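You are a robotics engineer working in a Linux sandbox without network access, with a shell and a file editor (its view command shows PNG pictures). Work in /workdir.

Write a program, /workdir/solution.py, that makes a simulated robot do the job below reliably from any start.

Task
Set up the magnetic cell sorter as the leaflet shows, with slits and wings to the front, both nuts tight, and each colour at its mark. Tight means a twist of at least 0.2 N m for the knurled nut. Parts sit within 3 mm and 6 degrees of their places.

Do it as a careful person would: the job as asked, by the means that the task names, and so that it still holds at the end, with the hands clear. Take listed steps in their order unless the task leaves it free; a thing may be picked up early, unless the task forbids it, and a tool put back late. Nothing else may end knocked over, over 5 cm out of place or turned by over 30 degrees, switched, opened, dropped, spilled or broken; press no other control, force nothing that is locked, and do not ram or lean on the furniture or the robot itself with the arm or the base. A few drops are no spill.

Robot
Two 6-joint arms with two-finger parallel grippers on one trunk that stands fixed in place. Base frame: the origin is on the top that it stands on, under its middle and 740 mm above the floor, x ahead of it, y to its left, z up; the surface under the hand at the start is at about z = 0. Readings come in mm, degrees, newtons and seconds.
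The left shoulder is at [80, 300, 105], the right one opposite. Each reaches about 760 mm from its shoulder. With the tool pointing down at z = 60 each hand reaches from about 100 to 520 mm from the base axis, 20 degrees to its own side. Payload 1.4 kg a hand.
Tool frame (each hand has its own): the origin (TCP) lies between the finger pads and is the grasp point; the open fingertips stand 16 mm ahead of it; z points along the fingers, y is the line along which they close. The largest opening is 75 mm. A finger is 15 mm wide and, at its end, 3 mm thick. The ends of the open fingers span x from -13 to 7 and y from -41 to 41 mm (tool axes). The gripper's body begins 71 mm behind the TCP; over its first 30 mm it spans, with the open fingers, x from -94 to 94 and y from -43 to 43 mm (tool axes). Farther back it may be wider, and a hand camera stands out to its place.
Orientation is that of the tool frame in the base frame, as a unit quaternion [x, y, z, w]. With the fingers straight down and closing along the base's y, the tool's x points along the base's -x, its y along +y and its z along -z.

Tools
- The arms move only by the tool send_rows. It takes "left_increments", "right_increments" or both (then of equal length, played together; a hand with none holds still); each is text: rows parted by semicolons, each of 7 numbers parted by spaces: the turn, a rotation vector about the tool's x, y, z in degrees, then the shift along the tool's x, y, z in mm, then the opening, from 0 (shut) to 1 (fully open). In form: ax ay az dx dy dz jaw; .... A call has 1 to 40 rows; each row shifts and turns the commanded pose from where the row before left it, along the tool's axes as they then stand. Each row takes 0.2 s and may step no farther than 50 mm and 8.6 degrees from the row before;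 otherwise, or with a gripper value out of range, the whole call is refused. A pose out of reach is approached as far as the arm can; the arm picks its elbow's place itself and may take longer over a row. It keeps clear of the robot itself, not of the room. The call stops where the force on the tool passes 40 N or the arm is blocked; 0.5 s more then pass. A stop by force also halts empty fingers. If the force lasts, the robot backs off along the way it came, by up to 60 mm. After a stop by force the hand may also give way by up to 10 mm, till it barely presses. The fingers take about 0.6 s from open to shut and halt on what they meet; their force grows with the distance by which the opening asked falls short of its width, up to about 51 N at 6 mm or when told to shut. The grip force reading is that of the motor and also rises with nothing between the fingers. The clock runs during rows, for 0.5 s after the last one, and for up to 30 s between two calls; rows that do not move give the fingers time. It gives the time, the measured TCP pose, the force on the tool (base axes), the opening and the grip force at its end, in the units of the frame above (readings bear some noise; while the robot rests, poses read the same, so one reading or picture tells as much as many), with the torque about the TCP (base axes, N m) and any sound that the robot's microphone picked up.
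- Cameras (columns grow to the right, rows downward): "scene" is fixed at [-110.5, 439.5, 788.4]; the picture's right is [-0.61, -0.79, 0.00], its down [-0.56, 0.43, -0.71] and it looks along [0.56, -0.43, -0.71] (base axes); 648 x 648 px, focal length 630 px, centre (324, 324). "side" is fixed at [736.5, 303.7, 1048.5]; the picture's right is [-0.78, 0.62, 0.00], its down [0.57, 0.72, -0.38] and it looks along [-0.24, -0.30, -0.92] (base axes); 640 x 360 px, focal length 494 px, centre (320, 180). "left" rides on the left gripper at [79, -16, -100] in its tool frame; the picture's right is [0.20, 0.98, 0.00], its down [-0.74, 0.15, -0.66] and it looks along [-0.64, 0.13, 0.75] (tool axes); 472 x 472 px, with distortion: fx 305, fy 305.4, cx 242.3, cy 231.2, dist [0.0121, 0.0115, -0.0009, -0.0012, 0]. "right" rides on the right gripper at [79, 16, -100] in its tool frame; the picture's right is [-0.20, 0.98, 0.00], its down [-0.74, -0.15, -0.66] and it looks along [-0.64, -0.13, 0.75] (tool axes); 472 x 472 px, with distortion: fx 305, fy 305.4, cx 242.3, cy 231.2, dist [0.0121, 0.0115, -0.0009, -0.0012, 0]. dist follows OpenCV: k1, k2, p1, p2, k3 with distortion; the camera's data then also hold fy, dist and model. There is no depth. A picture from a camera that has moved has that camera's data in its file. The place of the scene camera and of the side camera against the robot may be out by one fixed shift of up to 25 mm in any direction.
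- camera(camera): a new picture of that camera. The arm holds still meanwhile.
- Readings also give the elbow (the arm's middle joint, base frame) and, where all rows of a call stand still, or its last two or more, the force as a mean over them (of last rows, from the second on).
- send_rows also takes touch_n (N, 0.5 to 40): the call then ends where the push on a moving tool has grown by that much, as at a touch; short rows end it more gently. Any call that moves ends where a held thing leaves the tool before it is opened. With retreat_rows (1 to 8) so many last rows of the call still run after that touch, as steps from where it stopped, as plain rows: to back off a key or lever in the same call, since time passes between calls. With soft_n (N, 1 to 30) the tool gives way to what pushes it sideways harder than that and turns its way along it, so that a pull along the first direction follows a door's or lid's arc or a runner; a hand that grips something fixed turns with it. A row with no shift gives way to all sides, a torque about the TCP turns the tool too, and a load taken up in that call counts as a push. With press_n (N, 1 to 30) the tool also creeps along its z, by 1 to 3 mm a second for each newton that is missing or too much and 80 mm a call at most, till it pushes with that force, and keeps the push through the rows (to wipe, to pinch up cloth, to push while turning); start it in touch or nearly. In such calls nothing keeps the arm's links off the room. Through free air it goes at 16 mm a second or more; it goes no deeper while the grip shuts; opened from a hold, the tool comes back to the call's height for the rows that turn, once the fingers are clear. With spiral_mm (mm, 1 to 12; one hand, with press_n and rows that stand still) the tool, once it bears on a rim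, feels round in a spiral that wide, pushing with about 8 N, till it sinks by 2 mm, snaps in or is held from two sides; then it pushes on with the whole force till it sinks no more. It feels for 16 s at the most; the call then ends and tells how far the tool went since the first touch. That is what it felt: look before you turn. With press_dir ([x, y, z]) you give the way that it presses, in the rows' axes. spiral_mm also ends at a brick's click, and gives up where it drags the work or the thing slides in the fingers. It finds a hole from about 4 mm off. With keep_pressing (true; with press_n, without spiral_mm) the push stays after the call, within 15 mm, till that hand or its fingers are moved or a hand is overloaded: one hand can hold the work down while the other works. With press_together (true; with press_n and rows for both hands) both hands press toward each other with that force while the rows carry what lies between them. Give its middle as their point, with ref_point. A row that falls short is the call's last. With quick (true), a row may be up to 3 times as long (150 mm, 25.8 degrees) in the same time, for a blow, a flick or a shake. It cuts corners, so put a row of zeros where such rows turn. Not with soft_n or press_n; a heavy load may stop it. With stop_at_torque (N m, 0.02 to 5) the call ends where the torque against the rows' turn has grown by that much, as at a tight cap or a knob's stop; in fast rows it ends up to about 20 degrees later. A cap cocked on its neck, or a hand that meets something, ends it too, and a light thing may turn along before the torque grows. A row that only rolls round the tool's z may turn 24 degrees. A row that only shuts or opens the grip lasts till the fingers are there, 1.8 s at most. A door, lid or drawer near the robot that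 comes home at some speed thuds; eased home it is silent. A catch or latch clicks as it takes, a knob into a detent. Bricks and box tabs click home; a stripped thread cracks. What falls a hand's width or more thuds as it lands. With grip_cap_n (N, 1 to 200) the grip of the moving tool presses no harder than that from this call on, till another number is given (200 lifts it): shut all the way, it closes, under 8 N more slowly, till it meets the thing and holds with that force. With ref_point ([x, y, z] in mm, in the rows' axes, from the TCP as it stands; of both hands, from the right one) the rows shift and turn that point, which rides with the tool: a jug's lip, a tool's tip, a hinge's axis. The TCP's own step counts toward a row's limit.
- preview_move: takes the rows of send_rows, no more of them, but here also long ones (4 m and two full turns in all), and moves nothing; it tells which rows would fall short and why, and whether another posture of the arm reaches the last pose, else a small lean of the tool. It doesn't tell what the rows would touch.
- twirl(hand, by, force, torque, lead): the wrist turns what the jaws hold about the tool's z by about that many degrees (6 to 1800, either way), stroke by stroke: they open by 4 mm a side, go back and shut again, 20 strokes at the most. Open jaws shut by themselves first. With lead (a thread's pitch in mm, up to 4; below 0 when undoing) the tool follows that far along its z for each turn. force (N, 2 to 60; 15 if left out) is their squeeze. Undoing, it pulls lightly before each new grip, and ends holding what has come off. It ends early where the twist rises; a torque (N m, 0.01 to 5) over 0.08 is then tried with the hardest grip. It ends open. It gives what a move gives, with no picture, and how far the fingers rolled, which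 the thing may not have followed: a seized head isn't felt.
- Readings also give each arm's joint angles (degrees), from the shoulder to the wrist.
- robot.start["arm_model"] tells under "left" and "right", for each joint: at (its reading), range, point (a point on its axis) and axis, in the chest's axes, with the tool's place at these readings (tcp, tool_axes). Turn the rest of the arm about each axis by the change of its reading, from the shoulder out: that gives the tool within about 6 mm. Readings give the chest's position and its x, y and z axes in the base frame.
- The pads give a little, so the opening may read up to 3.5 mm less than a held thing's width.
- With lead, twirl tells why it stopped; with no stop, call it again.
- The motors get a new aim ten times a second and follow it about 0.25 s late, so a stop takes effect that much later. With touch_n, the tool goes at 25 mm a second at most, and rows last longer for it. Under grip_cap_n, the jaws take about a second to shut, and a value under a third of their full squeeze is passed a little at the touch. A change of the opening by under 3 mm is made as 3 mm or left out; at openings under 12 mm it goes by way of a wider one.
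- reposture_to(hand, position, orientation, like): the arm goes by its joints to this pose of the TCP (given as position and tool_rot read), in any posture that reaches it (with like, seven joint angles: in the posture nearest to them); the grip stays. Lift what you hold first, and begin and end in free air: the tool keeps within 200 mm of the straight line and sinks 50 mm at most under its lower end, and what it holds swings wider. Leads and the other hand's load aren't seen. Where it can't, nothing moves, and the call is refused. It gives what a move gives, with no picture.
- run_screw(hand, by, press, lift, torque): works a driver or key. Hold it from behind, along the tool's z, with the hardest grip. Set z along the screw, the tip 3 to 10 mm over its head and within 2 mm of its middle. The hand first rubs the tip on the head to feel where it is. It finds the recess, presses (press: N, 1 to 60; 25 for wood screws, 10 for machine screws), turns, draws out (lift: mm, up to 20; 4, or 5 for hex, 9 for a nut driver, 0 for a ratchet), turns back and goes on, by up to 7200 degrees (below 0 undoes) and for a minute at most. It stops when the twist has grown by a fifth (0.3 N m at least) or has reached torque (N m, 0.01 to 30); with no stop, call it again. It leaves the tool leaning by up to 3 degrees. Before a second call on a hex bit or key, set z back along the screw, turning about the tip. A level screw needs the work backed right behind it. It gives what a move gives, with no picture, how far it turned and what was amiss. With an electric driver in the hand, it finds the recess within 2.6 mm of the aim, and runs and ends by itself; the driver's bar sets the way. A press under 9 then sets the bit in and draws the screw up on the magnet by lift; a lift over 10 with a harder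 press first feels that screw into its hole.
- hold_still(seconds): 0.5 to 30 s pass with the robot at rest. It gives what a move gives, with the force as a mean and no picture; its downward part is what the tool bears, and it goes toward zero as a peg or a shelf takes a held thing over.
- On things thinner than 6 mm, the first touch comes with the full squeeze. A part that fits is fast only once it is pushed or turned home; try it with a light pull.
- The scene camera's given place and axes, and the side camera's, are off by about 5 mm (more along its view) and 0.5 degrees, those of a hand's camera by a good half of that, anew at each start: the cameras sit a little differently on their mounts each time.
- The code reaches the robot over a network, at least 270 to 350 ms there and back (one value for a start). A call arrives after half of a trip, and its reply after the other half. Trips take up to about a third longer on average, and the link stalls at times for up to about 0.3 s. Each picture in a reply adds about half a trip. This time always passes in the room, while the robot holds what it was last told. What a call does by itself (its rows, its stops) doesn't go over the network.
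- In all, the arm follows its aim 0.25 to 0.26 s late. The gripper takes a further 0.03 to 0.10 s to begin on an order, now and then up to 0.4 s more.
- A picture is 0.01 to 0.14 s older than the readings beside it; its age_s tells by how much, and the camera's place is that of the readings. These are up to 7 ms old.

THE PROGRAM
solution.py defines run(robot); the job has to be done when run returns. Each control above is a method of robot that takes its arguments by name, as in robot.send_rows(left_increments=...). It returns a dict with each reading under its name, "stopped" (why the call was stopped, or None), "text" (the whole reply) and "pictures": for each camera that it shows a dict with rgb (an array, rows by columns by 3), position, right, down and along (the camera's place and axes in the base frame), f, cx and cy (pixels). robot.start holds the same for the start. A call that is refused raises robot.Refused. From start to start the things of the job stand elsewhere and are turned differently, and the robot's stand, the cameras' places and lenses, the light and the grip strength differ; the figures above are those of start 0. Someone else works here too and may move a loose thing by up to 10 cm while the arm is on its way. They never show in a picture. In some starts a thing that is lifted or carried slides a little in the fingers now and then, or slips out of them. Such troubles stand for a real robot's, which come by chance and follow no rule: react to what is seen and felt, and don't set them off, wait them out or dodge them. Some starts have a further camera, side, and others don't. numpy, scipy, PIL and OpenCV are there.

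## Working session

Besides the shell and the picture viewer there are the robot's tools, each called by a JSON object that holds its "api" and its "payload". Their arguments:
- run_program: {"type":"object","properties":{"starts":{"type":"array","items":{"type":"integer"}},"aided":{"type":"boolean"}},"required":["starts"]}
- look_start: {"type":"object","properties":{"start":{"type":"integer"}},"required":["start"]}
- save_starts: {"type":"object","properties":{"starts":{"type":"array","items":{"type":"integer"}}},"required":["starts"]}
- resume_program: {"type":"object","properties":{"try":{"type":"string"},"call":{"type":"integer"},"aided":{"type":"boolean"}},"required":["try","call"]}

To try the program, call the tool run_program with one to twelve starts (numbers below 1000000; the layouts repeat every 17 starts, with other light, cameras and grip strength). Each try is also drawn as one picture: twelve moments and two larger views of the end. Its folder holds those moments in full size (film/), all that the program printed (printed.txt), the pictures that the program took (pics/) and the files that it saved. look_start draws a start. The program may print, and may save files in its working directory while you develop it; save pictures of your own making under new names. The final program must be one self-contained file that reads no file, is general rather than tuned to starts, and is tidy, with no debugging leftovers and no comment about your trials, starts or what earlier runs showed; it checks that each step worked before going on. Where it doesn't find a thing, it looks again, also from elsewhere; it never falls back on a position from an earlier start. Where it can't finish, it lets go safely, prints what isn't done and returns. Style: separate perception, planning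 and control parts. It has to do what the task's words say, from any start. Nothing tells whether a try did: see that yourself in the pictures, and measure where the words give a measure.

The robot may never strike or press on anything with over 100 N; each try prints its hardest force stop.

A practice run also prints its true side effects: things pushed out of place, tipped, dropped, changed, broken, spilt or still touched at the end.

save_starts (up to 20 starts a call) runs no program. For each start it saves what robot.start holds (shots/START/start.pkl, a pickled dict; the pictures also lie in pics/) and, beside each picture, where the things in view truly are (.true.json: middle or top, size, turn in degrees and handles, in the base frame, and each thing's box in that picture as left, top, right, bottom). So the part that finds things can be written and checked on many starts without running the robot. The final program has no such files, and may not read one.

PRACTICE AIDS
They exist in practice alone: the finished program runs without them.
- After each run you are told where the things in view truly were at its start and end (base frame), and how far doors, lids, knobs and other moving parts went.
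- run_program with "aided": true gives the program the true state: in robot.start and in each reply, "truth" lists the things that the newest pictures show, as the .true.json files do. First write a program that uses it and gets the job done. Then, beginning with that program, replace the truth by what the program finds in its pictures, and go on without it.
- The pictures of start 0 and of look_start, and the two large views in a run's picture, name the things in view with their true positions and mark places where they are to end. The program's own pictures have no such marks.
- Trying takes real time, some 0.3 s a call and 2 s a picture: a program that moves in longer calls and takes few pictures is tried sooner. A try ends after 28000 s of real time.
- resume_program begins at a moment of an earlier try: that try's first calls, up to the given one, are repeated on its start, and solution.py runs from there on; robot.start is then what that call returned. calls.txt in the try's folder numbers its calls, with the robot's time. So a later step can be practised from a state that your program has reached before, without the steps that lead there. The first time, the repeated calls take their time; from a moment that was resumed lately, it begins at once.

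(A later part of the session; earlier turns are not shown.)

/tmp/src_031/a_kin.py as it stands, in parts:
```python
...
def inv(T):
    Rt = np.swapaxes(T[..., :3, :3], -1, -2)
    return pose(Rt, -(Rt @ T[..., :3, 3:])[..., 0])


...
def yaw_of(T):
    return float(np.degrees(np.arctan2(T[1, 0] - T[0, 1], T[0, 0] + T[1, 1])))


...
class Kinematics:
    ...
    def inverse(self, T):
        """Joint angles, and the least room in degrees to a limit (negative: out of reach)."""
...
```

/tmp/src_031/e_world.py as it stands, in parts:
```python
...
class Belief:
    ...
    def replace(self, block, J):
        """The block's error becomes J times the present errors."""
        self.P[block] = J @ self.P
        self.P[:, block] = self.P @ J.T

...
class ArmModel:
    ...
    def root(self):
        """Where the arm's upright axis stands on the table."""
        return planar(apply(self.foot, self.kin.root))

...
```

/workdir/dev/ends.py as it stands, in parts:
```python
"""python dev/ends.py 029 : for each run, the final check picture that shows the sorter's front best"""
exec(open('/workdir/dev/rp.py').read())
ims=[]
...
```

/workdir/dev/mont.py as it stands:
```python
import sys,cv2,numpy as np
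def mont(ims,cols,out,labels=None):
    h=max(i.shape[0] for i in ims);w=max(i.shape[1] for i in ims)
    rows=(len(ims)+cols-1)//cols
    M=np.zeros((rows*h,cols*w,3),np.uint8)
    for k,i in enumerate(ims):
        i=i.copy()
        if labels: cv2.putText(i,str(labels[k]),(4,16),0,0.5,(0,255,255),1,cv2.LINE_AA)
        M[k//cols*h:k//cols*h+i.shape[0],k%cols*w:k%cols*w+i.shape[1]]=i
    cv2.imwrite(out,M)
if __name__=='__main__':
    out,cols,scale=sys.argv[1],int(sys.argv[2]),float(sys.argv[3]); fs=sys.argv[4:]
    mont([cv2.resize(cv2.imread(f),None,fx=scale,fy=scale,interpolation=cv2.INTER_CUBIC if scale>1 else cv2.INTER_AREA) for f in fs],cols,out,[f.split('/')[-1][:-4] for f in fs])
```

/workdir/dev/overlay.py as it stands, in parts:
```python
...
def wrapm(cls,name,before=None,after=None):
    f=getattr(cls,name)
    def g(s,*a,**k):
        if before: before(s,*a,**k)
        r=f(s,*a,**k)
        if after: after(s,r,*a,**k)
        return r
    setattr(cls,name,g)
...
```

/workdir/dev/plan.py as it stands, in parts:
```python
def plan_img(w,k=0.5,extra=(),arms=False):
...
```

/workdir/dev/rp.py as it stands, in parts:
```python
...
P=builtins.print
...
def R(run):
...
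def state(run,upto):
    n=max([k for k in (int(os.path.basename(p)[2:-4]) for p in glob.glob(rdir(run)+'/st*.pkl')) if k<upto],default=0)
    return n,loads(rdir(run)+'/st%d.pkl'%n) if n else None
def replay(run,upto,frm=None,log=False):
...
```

```bash
cd /workdir && cat dev/plan.py | head -30; cat > /tmp/v.py <<'EOF'
os_=__import__('os');os_.environ['SRC']='/tmp/src_031'
exec(open('/workdir/dev/rp.py').read())
L=R('031_start87')
for n in range(194,201):
    name,kw,r=L[n];P(n,name,{k:(v if not isinstance(v,str) else len(v.split(';'))) for k,v in kw.items()},r.get('left_position'),r.get('left_joint angles'),r.get('left_wrist_force'),r.get('text','')[:150].replace('\n',' '))
TW=[]
wrapm(Handler,'tow',before=lambda s,t:TW.append(t))
J=replay('031_start87',189);t=TW[-1];w=J.world;arm=w.arms['left']
P(arm.root(),w.spare_holder.local[:2,3],yaw_of(w.spare_holder.local))
q,sl=arm.kin.inverse(inv(arm.foot)@t.tools);P(q,sl,t.tools[:,:3,3],[round(yaw_of(T)) for T in t.track])
ims=[]
for k in (188,215,237,900):
    n,J=state('031_start87',k);ims.append(plan_img(J.world));P(n,J.world.spare_holder.local[:2,3],yaw_of(J.world.spare_holder.local),J.world.column_holder.local[:2,3])
cv2.imwrite('/tmp/p.png',np.hstack([cv2.resize(i,(480,int(480*i.shape[0]/i.shape[1]))) for i in ims[:3]]))
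EOF
OMP_NUM_THREADS=1 python /tmp/v.py
```

```text
def plan_img(w,k=0.5,extra=(),arms=False):
    im=np.full((520,620,3),235,np.uint8);px=lambda p:(int(270-p[1]*k),int(470-p[0]*k))
    for sy in (300,-300):
        cv2.circle(im,px((60,sy)),12,(0,0,0),1)
        for r,c in((460,(200,200,200)),(660,(170,170,255))): cv2.circle(im,px((60,sy)),int(r*k),c,1)
    cv2.polylines(im,[np.array([px(p) for p in w.ground])],True,(0,160,0),1)
    tb=w.table[ConvexHull(w.table[:,:2]).vertices];cv2.polylines(im,[np.array([px(p) for p in tb])],True,(160,160,0),1)
    col={'stand':(60,60,60),'rack':(0,0,220),'bar':(160,40,130),'tube':(0,150,0),'column':(200,120,0),'strainer':(0,160,255),'nut':(0,90,130),'leaflet':(200,220,220)}
    def poly(shape,T,c,fill=True):
        P=cv2.convexHull(np.array([px(p) for p in apply(T,shape.corners)]))
        cv2.fillConvexPoly(im,P,c) if fill else cv2.polylines(im,[P],True,c,1)
        if shape.corners[:,0].max()>105 and shape.corners[:,0].max()<120:
            y=shape.corners[:,1].min();cv2.line(im,px(apply(T,(-100,y,0))),px(apply(T,(100,y,0))),(0,255,255),2 if fill else 1)
    for t in w.known(): poly(t.shape,t.pose(),col.get(t.kind,(255,255,255)))
    for shape,T,c in extra: poly(shape,T,c,False)
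    return im
194 send_rows {'left_increments': 13} [345.8, -247.1, 81.3] [71.6, 51.2, 0.0, 57.5, 22.8, 133.7, 31.3] [-0.1, 22.8, 0.1] time_s: 380.8 left_position: [345.8, -247.1, 81.3] left_tool_rot: [0.148, 0.847, -0.087, 0.503] left_wrist_force: [-0.1, 22.8, 0.1] left_torque: [-1.8
195 send_rows {'left_increments': 4} [305.9, -301.8, 82.5] [76.9, 69.5, 0.0, 22.6, 40.4, 136.1, 33.5] [5.8, 12.6, 0.2] time_s: 382.4 left_position: [305.9, -301.8, 82.5] left_tool_rot: [0.164, 0.841, -0.1, 0.506] left_wrist_force: [5.8, 12.6, 0.2] left_torque: [-1.27, 
196 send_rows {'left_increments': 4} [305.4, -302.1, 83.2] [77.1, 65.7, 0.0, 30.7, 34.6, 136.5, 32.6] [10.2, -3.7, 0.9] time_s: 383.8 left_position: [305.4, -302.1, 83.2] left_tool_rot: [0.165, 0.836, -0.105, 0.513] left_wrist_force: [10.2, -3.7, 0.9] left_torque: [-0.3
197 send_rows {'left_increments': 1} [305.3, -302.2, 83.1] [77.1, 65.7, 0.0, 30.7, 34.6, 136.5, 32.6] [10.2, -2.6, 1.2] time_s: 384.9 left_position: [305.3, -302.2, 83.1] left_tool_rot: [0.164, 0.836, -0.104, 0.513] left_wrist_force: [10.2, -2.6, 1.2] left_torque: [-0.4
198 send_rows {'left_increments': 1} [305.2, -302.2, 83.1] [77.1, 65.7, 0.0, 30.7, 34.6, 136.5, 32.6] [11.8, -2.3, 0.4] time_s: 385.9 left_position: [305.2, -302.2, 83.1] left_tool_rot: [0.165, 0.836, -0.105, 0.513] left_wrist_force: [11.8, -2.3, 0.4] left_torque: [-0.4
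199 send_rows {'left_increments': 1} [292.5, -302.7, 77.4] [78.3, 65.2, 0.0, 32.4, 34.4, 136.7, 31.2] [6.8, -1.8, 1.9] time_s: 387.1 left_position: [292.5, -302.7, 77.4] left_tool_rot: [0.187, 0.833, -0.095, 0.511] left_wrist_force: [6.8, -1.8, 1.9] left_mean force: [8
200 send_rows {'left_increments': 8} [292.0, -302.4, 77.0] [78.3, 65.2, 0.0, 32.4, 34.5, 136.7, 31.1] [5.8, -2.4, 2.2] time_s: 388.2 left_position: [292.0, -302.4, 77.0] left_tool_rot: [0.189, 0.833, -0.094, 0.511] left_wrist_force: [5.8, -2.4, 2.2] left_torque: [-0.23
(68.95078995033074+302.64791906069354j) [276.53 -85.2 ] 0.031554061330926135
[[ 66.17  41.96  77.2    9.33 119.68  22.51]
 [ 68.15  43.56  74.25  11.1  120.62  23.38]
 [ 70.07  45.37  70.9   13.06 121.51  24.23]
 [ 71.93  47.42  67.08  15.25 122.36  25.06]
 [ 73.74  49.76  62.7   17.71 123.16  25.86]
 [ 75.49  52.46  57.61  20.51 123.92  26.63]] [40.32 39.38 38.49 37.08 32.7  27.61] [[ 371.36 -210.91   62.  ]
 [ 357.22 -225.05   62.  ]
 [ 343.08 -239.19   62.  ]
 [ 328.94 -253.33   62.  ]
 [ 314.79 -267.48   62.  ]
 [ 300.65 -281.62   62.  ]] [-144, -144, -143, -143, -143, -143]
187 [276.53 -85.2 ] 0.031554061330926135 [247.86  -6.59]
208 [276.57 -85.24] 0.03378517222535641 [247.89  -6.62]
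236 [ 229.97 -105.41] -8.26064426174758 [247.97  -6.57]
892 [235.02 -50.46] -3.448734343105171 [247.84  -6.67]
```

View /tmp/p.png

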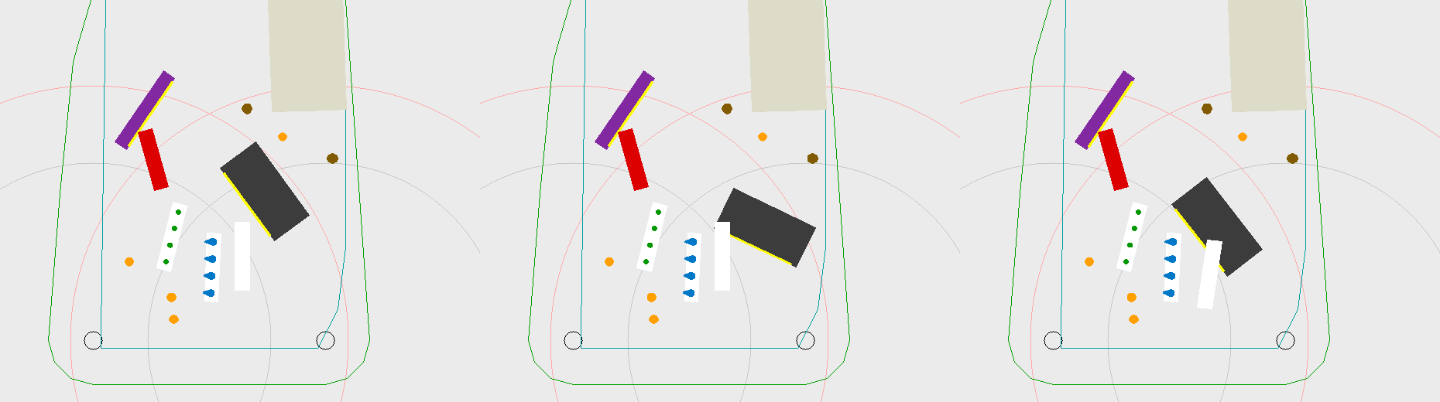

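```bash
cd /workdir && wc -l src/*.py && cat src/j_stand.py
```

```text
   221 src/a_kin.py
   166 src/b_shape.py
   166 src/c_parts.py
   114 src/d_picture.py
   556 src/e_world.py
   404 src/f_find.py
   187 src/g_room.py
   272 src/h_grips.py
   131 src/i_rake.py
   277 src/j_stand.py
    62 src/k_vantage.py
   191 src/m_drive.py
   185 src/n_move.py
   337 src/o_handle.py
   299 src/p_job.py
  3568 total


# ------------------------------------------- planning: a good place for the stand

ORDER = ("rack", "tube", "bar", "nut", "column", "strainer")
SEATS = {"rack": 1, "tube": 4, "bar": 1, "nut": 2, "column": 4, "strainer": 4}
POSTS = np.array([-POST_X, POST_X]) + 1j * POST_Y


def built(world, T, kind):
    """(shape, pose) of the stand at T and of all that sits on it before a kind of part is due."""
    shapes = {thing.kind: thing.shape for thing in world.things}
    return [(world.stand.shape, T)] + [(shapes[earlier], T @ seat_on_stand(earlier, i))
                                       for earlier in ORDER[:ORDER.index(kind)] for i in range(SEATS[earlier])]


def turned_about(place, grip, headings):
    """Tool poses that hold an upright part at a place with a grip, for each heading of the fingers."""
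    return pose(axis_rot(2, headings + 90.0 - np.angle(planar(grip[:3, 1]), deg=True)), place) @ grip


def longest_stroke(arm, place, grip, room=None, heights=(-7.0, 18.0)):
    """The headings at which the longest clockwise stroke on a nut begins and ends."""
    headings = np.angle(planar(place) - arm.root(), deg=True) + np.arange(112.0, -113.0, -4.0)
    tools = turned_about(place, grip, headings)
    q, slack = arm.kin.inverse(inv(arm.foot) @ np.stack([shifted(tools, (0, 0, z)) for z in heights]))
    ok = slack.min(0) > 6.0
    if room is not None and ok.any():
        ok[ok] = room.clearance(arm.hand, q[0, ok], 38.0, alone=True) > 2.0
    ends = np.flatnonzero(np.diff(np.concatenate([[0], ok, [0]]))).reshape(-1, 2)
    first, last = max(ends, key=lambda run: run[1] - run[0], default=(0, 1))
    return headings[first], headings[last - 1]


class Fitness:
    """How hard it is to fit all parts, for any pose of the stand. It is tabled by each seat's distance and turn."""

    RADII, TURNS, WORST = np.arange(180.0, 700.0, 20.0), np.arange(0.0, 361.0, 12.0), 80.0
    SAMPLES = {"rack": ((0,), 1.0), "tube": ((0, 3), 1.0), "bar": ((0,), 2.0), "nut": ((0, 1), 1.0),
               "column": ((0, 3), 1.0), "strainer": ((0, 3), 1.0)}

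    def __init__(self, world):
        self.world, self.tables = world, {}
        movable = [thing for thing in world.things if thing.kind in ("stand", *ORDER) and thing.kind != "column"]
        rooms = {column: Room(world, [column, *movable]) for column in world.columns if column.known}
        for hand, arm in world.arms.items():
            for kind in ORDER:
                thing = next(t for t in world.things if t.kind == kind)
                grips = self.between_posts(hand) if kind == "rack" else grips_for(thing, np.eye(4), (0, -40, 40), TILTS[TILTS >= 0])
                turns = self.TURNS if kind in ("rack", "bar", "column") else np.zeros(1)
                seats = shifted(lying_at(arm.root() + self.RADII[:, None], np.exp(1j * np.radians(turns))),
                                seat_on_stand(kind)[2, 3] * UP)
                if kind == "column":
                    taking = np.array([rate(arm, kind, column.pose(), grips, lift_for(column), room, True)[0]
                                       for column, room in rooms.items()] or [0.0])
                    grips = grips.cheapest(np.minimum(taking, taking.min(0) + 4.0).mean(0), 160)[0]
                if kind == "nut":
                    arcs = [max(np.subtract(*longest_stroke(arm, T[0, :3, 3], grip)) for grip in grips.poses) for T in seats]
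                    cost = 400.0 / (np.array(arcs)[:, None] + 1.0)
                else:
                    cost = (rate(arm, kind, seats, grips, rise_for(kind), turning=thing.small)[0] + grips.cost).min(-1, initial=np.inf)
                cost = np.broadcast_to(np.minimum(cost, self.WORST), (len(self.RADII), len(self.TURNS)))
                self.tables[hand, kind] = 0.7 * cost + 0.3 * maximum_filter(cost, 3, mode=("nearest", "wrap"))

    def between_posts(self, hand):
        """The grips on the rack with which the hand fits between the stand's posts."""
        grips, (points, girth) = grips_for(self.world.rack, np.eye(4)), hand_points(hand, 47)
        tools = np.stack([shifted(seat_on_stand("rack") @ grips.poses, (0, 0, z)) for z in (0, rise_for("rack"))])
        gap = (self.world.stand.shape.distance(carry(tools, points)) - girth).min((0, 2))
        return grips.cheapest(np.where(gap > 4.0, 8.0 / np.maximum(gap, 4.0), np.inf), 90)[0]

    def __call__(self, place, turn):
        total = 0.0
        for kind, (indices, weight) in self.SAMPLES.items():
            for index in indices:
                seat, costs = place + turn * planar(seat_on_stand(kind, index)[:3, 3]), []
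                for hand, arm in self.world.arms.items():
                    out = seat - arm.root()
                    at = [(np.abs(out) - self.RADII[0]) / 20.0, np.angle(turn / out, deg=True) % 360.0 / 12.0]
                    costs.append(map_coordinates(self.tables[hand, kind], at, order=1, cval=self.WORST))
                total = total + weight * np.min(costs, 0)
        return total


class Tow(NamedTuple):
    """A pull on one post of the stand: the tool's poses, and the stand's poses that they bring along."""
    hand: str
    post: complex
    tools: np.ndarray
    track: np.ndarray


class Shift(NamedTuple):
    """The pulls that bring the stand to a pose, and the loose parts that must be moved first."""
    needed: bool
    tows: list
    goal: np.ndarray
    in_the_way: list


class StandPlanner:
    """Searches for up to three straight pulls on the stand's posts that bring it where the job can be done."""

    STEP, STEPS, GYRATION, MARGIN, RUIN = 20.0, 11, 90.0, 16.0, 120.0
    WAYS = np.exp(2j * np.pi * np.arange(16) / 16)
    RIM = np.concatenate([np.linspace(a, b, n, endpoint=False) for a, b, n in (
        (-117 - 57j, 117 - 57j, 9), (117 - 57j, 117 + 57j, 5), (117 + 57j, -117 + 57j, 9), (-117 + 57j, -117 - 57j, 5))])
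    GRIPS = np.array([(62, 58), (72, 50), (85, 42), (98, 28)], float)
    WALLS = {"rack": 18.0, "tube": 48.0, "bar": 93.0, "nut": 142.0, "column": 175.0, "strainer": 205.0}
    NODE = np.dtype([("place", complex), ("turn", complex), ("cost", float), ("touched", int), ("barred", int),
                     ("free", int), ("parent", int), ("post", complex), ("way", complex), ("steps", int)])

    def __init__(self, world, fitness):
        self.world, self.fitness, T = world, fitness, world.stand.pose()
        self.parts = [t for t in world.known() if t.kind in ORDER and not t.seated]
        self.loose = [t for t in self.parts if t.parent is None]
        self.room = Room(world, [world.stand, *self.loose])
        self.nodes = np.array([(planar(T[:3, 3]), planar(T[:3, 0]), 0, 0, 0, 0, -1, 0, 0, 0)], self.NODE)
        bare = Room(world, [world.stand, *self.parts])
        self.accesses = [self.access(part, bare) for part in self.parts]
        self.prices = np.array([self.RUIN if part not in self.loose else 6.0 if part.kind == "strainer" else 4.0 for part in self.parts])
        self.note_barred(self.nodes)
        self.chart()
        self.grow()

    def access(self, part, room):
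        """Spheres that cover the arm, for each of a few ways to take a part; None if there is no way at all."""
        ways, T = [], part.pose()
        grips = grips_for(part, T)
        for arm in self.world.arms.values():
            cost, turn = rate(arm, part.kind, T, grips, lift_for(part), room, True)
            chosen = []
            for k in np.argsort(cost + grips.cost)[:(cost + grips.cost < 14.0).sum()]:
                tool = T @ symmetries(part.kind)[turn[k]] @ grips.poses[k]
                if len(chosen) < 3 and all(np.linalg.norm(apply(tool, (0, 0, -150)) - apply(B, (0, 0, -150))) > 50 for B in chosen):
                    chosen.append(tool)
            ways += [(arm, np.stack([tool, shifted(tool, (0, 0, 20))])) for tool in chosen]
        pull = None if ways or part not in self.loose else Raker(self.world, part, room).best()
        ways += [(self.world.arms[pull.hand], pull.tools[[0, -1]])] if pull else []
        return np.array([apply(arm.foot, arm.kin.spheres(arm.kin.inverse(inv(arm.foot) @ tools)[0])[0])
                         for arm, tools in ways]) if ways else None

    def note_barred(self, nodes):
        """Note for each pose of the stand, as bits, the parts that it keeps the arms from and those free so far."""
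        nodes["barred"] = 0
        for i, (part, balls) in enumerate(zip(self.parts, self.accesses)):
            if balls is not None:
                low = balls[..., 2].min((0, 1)) < 255.0
                z, radii = balls[..., low, 2], Kinematics.RADII[low]
                flat = planar(balls[..., low, :])
                near = np.flatnonzero(np.abs(nodes["place"][:, None] - flat.ravel()).min(1) < 200.0)
                at = (flat - nodes["place"][near, None, None, None]) / nodes["turn"][near, None, None, None]
                x, y = np.abs(at.real), at.imag
                gaps = [np.maximum(np.hypot(dx.clip(0), dy.clip(0)), dz) for dx, dy, dz in (
                    (x - 117, np.abs(y) - 57, z - 14), (x - 105, np.abs(y) - 18, z - self.WALLS[part.kind]),
                    (np.abs(x - POST_X) - 6, np.abs(y - POST_Y) - 6, z - POST_TOP))]
                nodes["barred"][near] |= (np.min(gaps, 0) < radii + 6.0).any((2, 3)).all(1) << i
        nodes["free"] |= ~nodes["barred"]

    def price(self, bits, free):
        """What it costs to get these parts out of the way."""
        bits, free = (a[:, None] >> np.arange(len(self.parts)) & 1 for a in (bits, free))
        return (bits * np.where(free, self.prices, self.RUIN)).sum(1)

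    def cells(self, nodes):
        return self.room.cell(spatial(nodes["place"][:, None] + nodes["turn"][:, None] * self.RIM))

    def chart(self):
        """Maps of where the stand's rim may be, and of the loose parts that it would touch there."""
        def apart(taken):
            return cv2.distanceTransform((~taken).astype(np.uint8), cv2.DIST_L2, 3) * Room.CELL

        def too_near(distance):
            return distance < min(self.MARGIN, distance[self.cells(self.nodes)].min() - 2.5)

        grid = spatial(planar(np.moveaxis(np.indices(Room.CELLS), 0, -1) * Room.CELL + Room.CORNER))
        self.open = ~too_near(apart(self.room.height > 0)) & ~too_near(self.world.inland(grid) + self.MARGIN + 8.0)
        self.touches = np.zeros(Room.CELLS, int)
        for i, part in enumerate(self.parts):
            if part in self.loose:
                taken = np.zeros(Room.CELLS, bool)
                taken[self.room.cell(apply(part.pose(), part.shape.skin(5.0)))] = True
                self.touches |= too_near(apart(taken) - 4.0) << i

    def grow(self):
        roots, first = np.array([arm.root() for arm in self.world.arms.values()]), 0
        for _ in range(3):
            parent, post, way = (a.ravel() for a in np.meshgrid(np.arange(first, len(self.nodes)), POSTS, self.WAYS))
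            front, first = self.nodes[parent], len(self.nodes)
            front["parent"], front["post"], front["way"], front["steps"] = parent, post, way, 0
            front["cost"] += 2.0
            reach, found = np.ones((len(front), 2), bool), [self.nodes[:0]]
            for _ in range(self.STEPS + 1):
                distance = np.abs((front["place"] + front["turn"] * front["post"])[:, None] - roots)
                reach &= (distance > 270.0) & (distance < 690.0)
                cells = self.cells(front)
                front["touched"] |= np.bitwise_or.reduce(self.touches[cells], 1)
                alive = reach.any(1) & self.open[cells].all(1)
                front, reach = front[alive], reach[alive]
                found.append(front[front["steps"] > 1])
                front["place"], front["turn"] = towed(front["place"], front["turn"], front["post"], self.STEP * front["way"], self.GYRATION)
                front["steps"] += 1
                front["cost"] += 0.1
            found = np.concatenate(found)
            found["cost"] += self.price(found["touched"] & ~self.nodes["touched"][found["parent"]], found["free"])
            nodes = np.concatenate([self.nodes, found])
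            cell = np.stack([nodes["place"].real / 25.0, nodes["place"].imag / 25.0, np.angle(nodes["turn"], deg=True) / 12.0])
            stuck = self.price(np.full(len(nodes), -1), self.nodes["free"][nodes["parent"].clip(0)]) // self.RUIN
            rank = np.argsort(nodes["cost"])
            keep = rank[np.unique((np.array([1e6, 1e3, 1.0]) @ cell.round() + 1e9 * stuck)[rank], return_index=True)[1]]
            found = nodes[keep[keep >= first]]
            self.note_barred(found)
            self.nodes = np.concatenate([self.nodes, found])

    def tow(self, node):
        """How a hand can make the pull that leads to a node, or None."""
        start = self.nodes[node["parent"]]
        states = [(start["place"], start["turn"])]
        for _ in range(node["steps"]):
            states.append(towed(*states[-1], node["post"], self.STEP * node["way"], self.GYRATION))
        place, turn = np.array(states).T
        track, post, best = lying_at(place, turn), place + turn * node["post"], (np.inf, None)
        grip, swerve, share = (a.reshape(-1, 1) for a in np.meshgrid(np.arange(4), np.arange(-60, 61, 15), (1.0, 0.5, 0.0)))
        some = np.linspace(0, len(post) - 1, 4).round().astype(int)
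        for hand, arm in self.world.arms.items():
            out, (z, tilt) = post - arm.root(), np.moveaxis(self.GRIPS[grip], -1, 0)
            slip = np.angle(turn / turn[0] * out[0] / out, deg=True)
            tools = pose(tool_rot(np.angle(out, deg=True) + swerve + share * slip, tilt), spatial(post, z))
            checked = np.concatenate([tools[:, some], tools[:, [0, -1]] @ pose(p=(0, 0, -55.0))], 1)
            q, slack = arm.kin.inverse(inv(arm.foot) @ checked)
            fit = np.flatnonzero(slack.min(1) > 6.0)
            if len(fit):
                balls = carry(inv(track[[*some, 0, -1]]) @ arm.foot, arm.kin.spheres(q[fit])[0])
                own = np.delete(self.world.stand.shape.distance(balls) - arm.kin.RADII, (16, 17, 18, 19), -1).min((1, 2))
                gap = np.minimum(self.room.clearance(hand, q[fit], 40.0, alone=True).min(1), own)
                cost = (np.where(gap > 8.0, 30.0 / np.maximum(gap, 8.0), np.inf) + 15.0 / slack[fit].min(1) + z[fit, 0] / 40.0
                        + (swerve[fit, 0] / 60.0) ** 2 + (1.0 - share[fit, 0]) * np.abs(slip[-1]) / 40.0)
                best = min(best, (cost.min(), Tow(hand, node["post"], tools[fit[cost.argmin()]], track)), key=lambda r: r[0])
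        return best[1]

    def workable(self, T):
        """Whether the hands have room at the outer seats of the stand at a pose."""
        for kinds, stage in ((("rack", "tube", "bar"), "rack"), (("nut", "column", "strainer"), "nut")):
            room = Room(self.world, [self.world.stand, *self.loose], built(self.world, T, stage))
            for part in {part.kind: part for part in self.parts if part.kind in kinds}.values():
                grips = grips_for(part, np.eye(4), tilts=TILTS[5::2] if part.small else TILTS)
                for index in Fitness.SAMPLES[part.kind][0]:
                    if not any(rate(arm, part.kind, T @ seat_on_stand(part.kind, index), grips, rise_for(part.kind), room)[0].min() < 9.0
                               for arm in self.world.arms.values()):
                        return False
        return True

    def best(self):
        """The best shift of the stand; it may be none."""
        nodes = self.nodes
        score = (nodes["cost"] + self.fitness(nodes["place"], nodes["turn"])
                 + self.price(nodes["barred"] & ~nodes["touched"], nodes["free"]))
        tows, cramped = {}, []
        for k in np.argsort(score)[:400]:
            chain, node = [k], nodes[k]
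            while nodes[chain[0]]["parent"] >= 0:
                chain.insert(0, nodes[chain[0]]["parent"])
            if any(abs(node["place"] - other["place"]) + 100.0 * abs(node["turn"] - other["turn"]) < 45.0 for other in cramped):
                continue
            for index in chain[1:]:
                if index not in tows:
                    tows[index] = self.tow(nodes[index])
                if tows[index] is None:
                    break
            else:
                goal = lying_at(node["place"], node["turn"])
                if len(cramped) > 12 or self.workable(goal):
                    bits = (node["touched"] | node["barred"]) & nodes[0]["free"]
                    return Shift(not 0.0 <= score[0] - score[k] < 20.0, [tows[i] for i in chain[1:]], goal,
                                 [part for i, part in enumerate(self.parts) if bits >> i & 1 and part in self.loose])
                cramped.append(node)
        return Shift(False, [], self.world.stand.pose(), [])
```

```bash
cd /workdir && grep -n "def " src/o_handle.py src/p_job.py | head -120
```

```text
src/o_handle.py:12:    def __init__(self, scout):
src/o_handle.py:16:    def blame(self):
src/o_handle.py:22:    def expect(self, hand, thing):
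src/o_handle.py:30:    def shut(self, hand, width, force):
src/o_handle.py:39:    def grasp(self, hand, thing, grip, width, force, then=(), start=backed, spare=SPARE):
src/o_handle.py:54:    def pick(self, hand, thing, grip):
src/o_handle.py:72:    def remeasure(self, hand, thing, views):
src/o_handle.py:83:    def inspect(self, hand, thing, support=None):
src/o_handle.py:93:    def second_opinion(self, hand, thing, view):
src/o_handle.py:101:    def unload(self, hand):
src/o_handle.py:105:    def release(self, hand, thing, support, local, sigma):
src/o_handle.py:113:    def lay(self, hand, thing, place):
src/o_handle.py:115:        def tool(z):
src/o_handle.py:128:    def lower(self, hand, thing, place, depth):
src/o_handle.py:141:    def aims(self, hand, thing, support, seat, rise):
src/o_handle.py:163:    def insert(self, hand, thing, support, seat, turn, depth):
src/o_handle.py:171:    def put_down(self, hand, thing, support, local):
src/o_handle.py:179:    def drag(self, hand, tools):
src/o_handle.py:188:    def tow(self, tow):
src/o_handle.py:204:    def lay_fingers_on(self, hand, thing, pull):
src/o_handle.py:222:    def scrape(self, hand, thing, pull):
src/o_handle.py:237:    def rake(self, thing, pull):
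src/o_handle.py:258:    def __init__(self, handler):
src/o_handle.py:262:    def swing(self, hand, place, grip, first, last, pace=Driver.FAST):
src/o_handle.py:266:    def start(self, hand, nut, seat):
src/o_handle.py:292:    def torque(self, hand):
src/o_handle.py:295:    def wrench(self, hand, place, grip, first, last):
src/o_handle.py:306:    def tighten(self, nut, seat):
src/p_job.py:13:    def __init__(self, robot):
src/p_job.py:26:    def open_slots(self):
src/p_job.py:28:        def distance(slot):
src/p_job.py:36:    def occupant(self, slot):
src/p_job.py:40:    def seat(self, slot):
src/p_job.py:48:    def suits(self, thing, slot):
src/p_job.py:51:    def loose(self):
src/p_job.py:54:    def note_seated(self, thing, slot):
src/p_job.py:62:    def rake(self, thing):
src/p_job.py:73:    def tow(self, tow):
src/p_job.py:85:    def set_aside(self, part, reserved, stand_at):
src/p_job.py:103:    def arrange(self):
src/p_job.py:119:    def unblock(self, thing, goal):
src/p_job.py:137:    def fetch(self, slot):
src/p_job.py:153:    def deliver(self, hand, thing, slot):
src/p_job.py:173:    def check(self):
src/p_job.py:183:    def find(self, thing, near=None, guesses=()):
src/p_job.py:188:    def let_go_of(self, hand, thing):
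src/p_job.py:199:    def free(self, hand):
src/p_job.py:211:    def recover(self, trouble):
src/p_job.py:228:    def step(self):
src/p_job.py:259:    def is_arranged(self):
src/p_job.py:262:    def work(self):
src/p_job.py:280:    def stow(self, hand):
src/p_job.py:285:    def finish(self):
src/p_job.py:296:def run(robot):
```

```bash
cd /workdir && sed -n 1,256p src/o_handle.py
```

```text
# ------------------------------------------------------- control: handling parts

class Handler:
    """Picks parts up, lays them down, lowers them into their seats, and slides things along the table."""

    SLID = (1.0, 0.2, 1.0, 0.3, 4.0, 0.3)
    OFFSETS = (0.0, 0.0, 1.5, -1.5, 1.3j, -1.3j)
    NO_FORCE, FINGERTIP = (np.zeros(3), np.zeros(3)), np.array([0.0, 0.0, 15.0])

    def __init__(self, scout):
        self.scout, self.mover, self.drive, self.world = scout, scout.mover, scout.drive, scout.world
        self.touched = self.attempt = None

    def blame(self):
        """Keep in mind that the last pose at which a hand went to work has not served."""
        if self.attempt is not None:
            arm, tool = self.attempt
            arm.mishaps, self.attempt = np.concatenate([arm.mishaps, tool[None]]), None

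    def expect(self, hand, thing):
        """Look at a thing that the hand is about to touch."""
        self.touched = thing
        thing.loosen(SEATED if thing.parent else resting(0.5, 0.3))
        witness = thing.lineage()[0] if thing.kind == "column" else thing
        if self.scout.look(hand).verdict.get(witness) is False:
            raise Missed(witness)

    def shut(self, hand, width, force):
        """Shut the fingers on something of this width."""
        for _ in range(3):
            found = self.drive.jaws(hand, 0.0, force)
            if found < width + 1.0:
                break
        if not -4.5 < found - width < 3.0:
            raise Trouble(f"the fingers met {found:.0f} mm in place of {width:.0f} mm")

    def grasp(self, hand, thing, grip, width, force, then=(), start=backed, spare=SPARE):
        """Look at a thing from close by, and grip it; `then` are the tool poses that will follow."""
        self.drive.opening[hand] = width + spare
        tool = thing.pose() @ grip
        self.attempt = self.world.arms[hand], tool
        self.mover.approach(hand, [start(tool, Planner.HOVER), tool, *then])
        self.expect(hand, thing)
        tool = thing.pose() @ grip
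        self.mover.line(hand, [start(tool, 15.0), tool])
        for _ in range(2):
            self.drive.settle(hand, tool, tries=3)
            if np.linalg.norm(self.drive.miss(hand, tool)[:3]) < 5.0:
                return self.shut(hand, width, force)
        raise Trouble("the hand has met something on its way to the grip")

    def pick(self, hand, thing, grip):
        """Grip a part and lift it free; the fingers have set it straight between them."""
        arm, handling, lift = self.world.arms[hand], HANDLING[thing.kind], lift_for(thing)
        self.grasp(hand, thing, grip, width_at(thing.kind, grip), handling.force, [shifted(thing.pose() @ grip, lift * UP)])
        thing.origin, stood = (thing.parent, thing.local), thing.pose()[2, 2] > ERECT
        thing.hand_to(arm)
        L, point = thing.local, apply(inv(thing.local), (0.0, 0.0, 5.0))
        point *= (0, 0, 1) if thing.small else (1, 0, 1)
        axis = L[:3, 2] if thing.small else L[:3, 1]
        R = from_rotvec(np.degrees(np.cross(axis, unit(axis * ((1, 0, 1) if thing.small else (0, 1, 0)))))) @ L[:3, :3]
        if thing.kind == "column":
            R = R @ axis_rot(2, np.angle(planar(R[1]), deg=True) % COLUMN_FACET - COLUMN_FACET / 2)
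        thing.put(arm, pose(R, apply(L, point) * (1, 0, 1) - R @ point), in_hand(handling.swivel if stood else 1.5))
        thing.seated, arm.load = False, handling.mass
        self.drive.force[hand] = 9.81 * handling.mass * UP, apply(thing.local, thing.shape.ball()[0])
        self.drive.relax(hand)
        self.mover.line(hand, [shifted(arm.pose(), lift * UP)])

    def remeasure(self, hand, thing, views):
        """Allow that a held part has slid, most likely down or round the grip; where no view shows it so, it has not."""
        belief, back, up = self.world.belief, adjoint(inv(thing.local)), self.world.arms[hand].pose()[2, :3]
        slid, before = np.diag(np.square(self.SLID)), belief.P.copy()
        slid[:3, :3] += np.outer(3.0 * up, 3.0 * up)
        belief.widen(thing.block, back @ slid @ back.T)
        with self.world.meanwhile():
            seen = [self.world.observe(view, [thing])[thing] for view in views]
        if not any(seen):
            belief.P = before

    def inspect(self, hand, thing, support=None):
        """Measure how a part lies in the fingers, and where its support is."""
        view = self.scout.look(hand)
        if not view.verdict.get(thing):
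            self.remeasure(hand, thing, [view])
        for link in support.lineage()[:1] if support else ():
            if view.verdict.get(link) is False:
                raise Missed(link)
        return view

    def second_opinion(self, hand, thing, view):
        """Have the other hand's camera look from the side at the held part and what lies under it."""
        foot = thing.pose()[:3, 3]
        sides = list(self.scout.round_about(foot, 200.0, 1, thing.shape.ball()[1], [unit(foot - view.T[:3, 3])]))
        if sides:
            self.remeasure(hand, thing, sides)
            self.mover.rest(other_than(hand))

    def unload(self, hand):
        self.drive.force[hand], self.world.arms[hand].load = self.NO_FORCE, 0.0
        self.drive.relax(hand)

    def release(self, hand, thing, support, local, sigma):
        """Let go of a part that rests at a pose on a support, back off and look at it."""
        self.unload(hand)
        thing.put(support, local, sigma)
        self.drive.jaws(hand, HANDLING[thing.kind].width + 10.0)
        self.mover.check(hand, self.mover.withdraw(hand, [thing]))
        return self.scout.look(hand)

    def lay(self, hand, thing, place):
        """Set the held part down on the table."""
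        def tool(z):
            return shifted(place, z * UP) @ inv(thing.local)

        self.mover.approach(hand, [tool(Planner.LIFT), tool(0.0)])
        self.inspect(hand, thing)
        self.mover.line(hand, [tool(5.0)])
        self.drive.settle(hand, tool(5.0), thing.local[:3, 3], across=3.0, tries=3)
        self.mover.line(hand, [tool(-2.0)], Driver.CREEP)
        rest = shifted(place, (thing.pose() - place)[:3, 3] * (1, 1, 0))
        view = self.release(hand, thing, None, rest, resting(2.5, 2.0) if place[2, 2] > ERECT else (3, 3, 0.5, 2, 2, 5))
        if not self.scout.confirm(thing, view):
            raise Missed(thing)

    def lower(self, hand, thing, place, depth):
        """Aim the held part just over the mouth of its place and lower it; gives whether it may be let go."""
        handling, above, corners = HANDLING[thing.kind], depth + 3.5, thing.shape.corners
        for z in (above, *np.arange(above - 9.0, 2.0, -10.0), -handling.push):
            tool = shifted(place, z * UP) @ inv(thing.local)
            self.mover.line(hand, [tool], Driver.SLOW if z == above else 3.0 if z > above - 12.0 else 6.0)
            if z == above:
                self.drive.settle(hand, tool, thing.local[:3, 3], handling.across, 1.2, handling.turn, 8)
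            height = (apply(thing.pose(), corners) - apply(place, corners))[:, 2].max()
            if z < above and height > max(z, 0.3) + 3.5:
                return height < handling.guided
        return height > -4.2

    def aims(self, hand, thing, support, seat, rise):
        """Poses at which to try the held part, each after a fresh look from above the seat."""
        arm = self.world.arms[hand]
        for attempt, offset in enumerate(self.OFFSETS):
            hover = shifted(support.pose() @ seat, rise * UP) @ inv(thing.local)
            if attempt == 0:
                self.attempt = arm, shifted(hover, -rise * UP)
                higher = self.drive.reachable(hand, [shifted(hover, z * UP) for z in (25.0, 12.0) if arm.load > 0.1], 2.0)[:1]
                self.mover.approach(hand, [*higher, hover, shifted(hover, -rise * UP)])
                if higher:      # a heavy part hangs lower and more aslant on the way than at rest
                    self.drive.settle(hand, higher[0], across=4.0, height=4.0, turn=2.0, tries=2)
                    self.mover.line(hand, [hover])
            else:
                self.mover.line(hand, [shifted(arm.pose(), (hover - arm.pose())[2, 3] * UP), hover])
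                thing.loosen(0.5 * in_hand(HANDLING[thing.kind].swivel))
            self.drive.settle(hand, hover, across=3.0, height=3.0, tries=2)
            view = self.inspect(hand, thing, support)
            if attempt == 1:
                self.second_opinion(hand, thing, view)
            ahead = planar(np.cross(UP, hover[:3, 1]))
            yield shifted(support.pose() @ seat, spatial(offset * ahead))

    def insert(self, hand, thing, support, seat, turn, depth):
        """Put the held part, turned by one of its symmetries, into a seat; gives a view of it there, or None."""
        for place in self.aims(hand, thing, support, seat @ turn, depth + 12.0):
            if self.lower(hand, thing, place, depth):
                return self.release(hand, thing, support, seat, SEATED)
        self.mover.line(hand, [shifted(self.world.arms[hand].pose(), (depth + 12.0) * UP)])
        return None

    def put_down(self, hand, thing, support, local):
        """Put the held part on the table or into a holder."""
        if support is None:
            return self.lay(hand, thing, local)
        depth = apply(inv(local), support.shape.corners)[:, 2].max()
        if self.insert(hand, thing, support, local, np.eye(4), depth) is None:
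            raise Trouble(f"the {thing.name} does not go into its holder")

    def drag(self, hand, tools):
        """Take the hand, and what it has hold of, along the table, making up for how far it trails."""
        self.mover.line(hand, tools[1:], 10.0)
        for _ in range(3):
            rest = self.drive.miss(hand, tools[-1])[:3] * (1, 1, 0)
            if np.linalg.norm(rest) > 6.0:
                aim = self.drive.aim[hand]
                self.mover.check(hand, self.drive.send(hand, [shifted(aim, s * rest) for s in (0.25, 0.5, 0.75, 1.0)]))

    def tow(self, tow):
        """Pull the stand along by a post."""
        hand, stand, arm = tow.hand, self.world.stand, self.world.arms[tow.hand]
        grips = inv(tow.track[0]) @ tow.tools
        self.grasp(hand, stand, grips[0], 14.0, 200.0, tow.tools, lambda T, distance: T @ pose(p=(0, 0, -distance)), 26.0)
        track = stand.pose() @ inv(tow.track[0]) @ tow.track
        try:
            self.drag(hand, stand.pose() @ grips)
        finally:
            self.unload(hand)
            posts = carry(track, spatial(np.array([tow.post])))[:, 0]
            k = np.linalg.norm((posts - arm.pose()[:3, 3])[:, :2], axis=1).argmin()
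            stand.put(None, shifted(track[k], (arm.pose()[:3, 3] - posts[k]) * (1, 1, 0)), resting(12.0, 7.0))
        self.drive.jaws(hand, 45.0)
        self.mover.line(hand, [arm.pose() @ pose(p=(0, 0, -Planner.HOVER))])

    def lay_fingers_on(self, hand, thing, pull):
        """Bring the shut fingers down over a part and press on it; gives the poses of the pull as it now must go."""
        drive, arm = self.drive, self.world.arms[hand]
        drive.opening[hand], self.attempt = 0.0, (arm, pull.tools[0])
        self.mover.approach(hand, [shifted(pull.tools[0], Raker.HOVER * UP), *pull.tools])
        self.expect(hand, thing)
        moved = (thing.pose() - pull.track[0])[:3, 3] * (1, 1, 0)
        shares = [share for share in (1.0, 0.5) if drive.reachable(hand, [shifted(pull.tools[0], share * moved)], 1.5)]
        tools = shifted(pull.tools, max(shares, default=0.0) * moved)
        self.mover.line(hand, [shifted(tools[0], 5.0 * UP)])
        drive.settle(hand, shifted(tools[0], 5.0 * UP), self.FINGERTIP, 2.0, 4.0, 3.0, 3)
        self.mover.line(hand, [shifted(tools[0], -5.0 * UP)], Driver.CREEP)
        push = 2.5 + 4.0 * HANDLING[thing.kind].mass
        drive.force[hand], arm.load = (-push * UP, self.FINGERTIP), -push / 9.81
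        drive.relax(hand)
        drive.force[hand] = push * (0.5 * unit((tools[1] - tools[0])[:3, 3]) - UP), self.FINGERTIP
        return tools

    def scrape(self, hand, thing, pull):
        """Draw a part along under the shut fingers, step by step, for as long as it follows them."""
        tools, arm = self.lay_fingers_on(hand, thing, pull), self.world.arms[hand]
        ahead = 12.0 * unit((tools[1] - tools[0])[:3, 3]) - 8.0 * UP
        for tool, move in zip(tools[1:], pull.track[1:] @ inv(pull.track[:-1])):
            self.mover.line(hand, [tool], 7.0)
            before = thing.pose()
            thing.put(None, move @ before, resting(4.0, 4.0))
            if self.scout.look(hand).verdict.get(thing) is False:
                thing.put(None, before, resting(8.0, 5.0))
                break
            if thing.shape.distance(apply(inv(thing.pose()), apply(arm.pose(), self.FINGERTIP) + ahead)) > 3.0:
                break
        self.unload(hand)

    def rake(self, thing, pull):
        """Draw a far part nearer along the table."""
        hand, handling = pull.hand, HANDLING[thing.kind]
        if pull.gripped:
            grips = inv(pull.track[0]) @ pull.tools
            self.grasp(hand, thing, grips[0], handling.width, handling.force, pull.tools)
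            self.drag(hand, thing.pose() @ grips)
            self.unload(hand)
            self.drive.jaws(hand, handling.width + 14.0)
            thing.put(None, pull.track[-1], resting(12.0, 7.0))
        else:
            self.scrape(hand, thing, pull)
            thing.loosen(resting(3.0, 2.0))
        self.mover.line(hand, [shifted(self.world.arms[hand].pose(), 45.0 * UP)])


class Tightener:
    """Starts the nuts on their posts, runs them down stroke by stroke and tightens them."""

    PITCH, HOME, TORQUE, LEAST_TORQUE = 1.25, POST_SHOULDER + BAR_TOP, 0.55, 0.36
```

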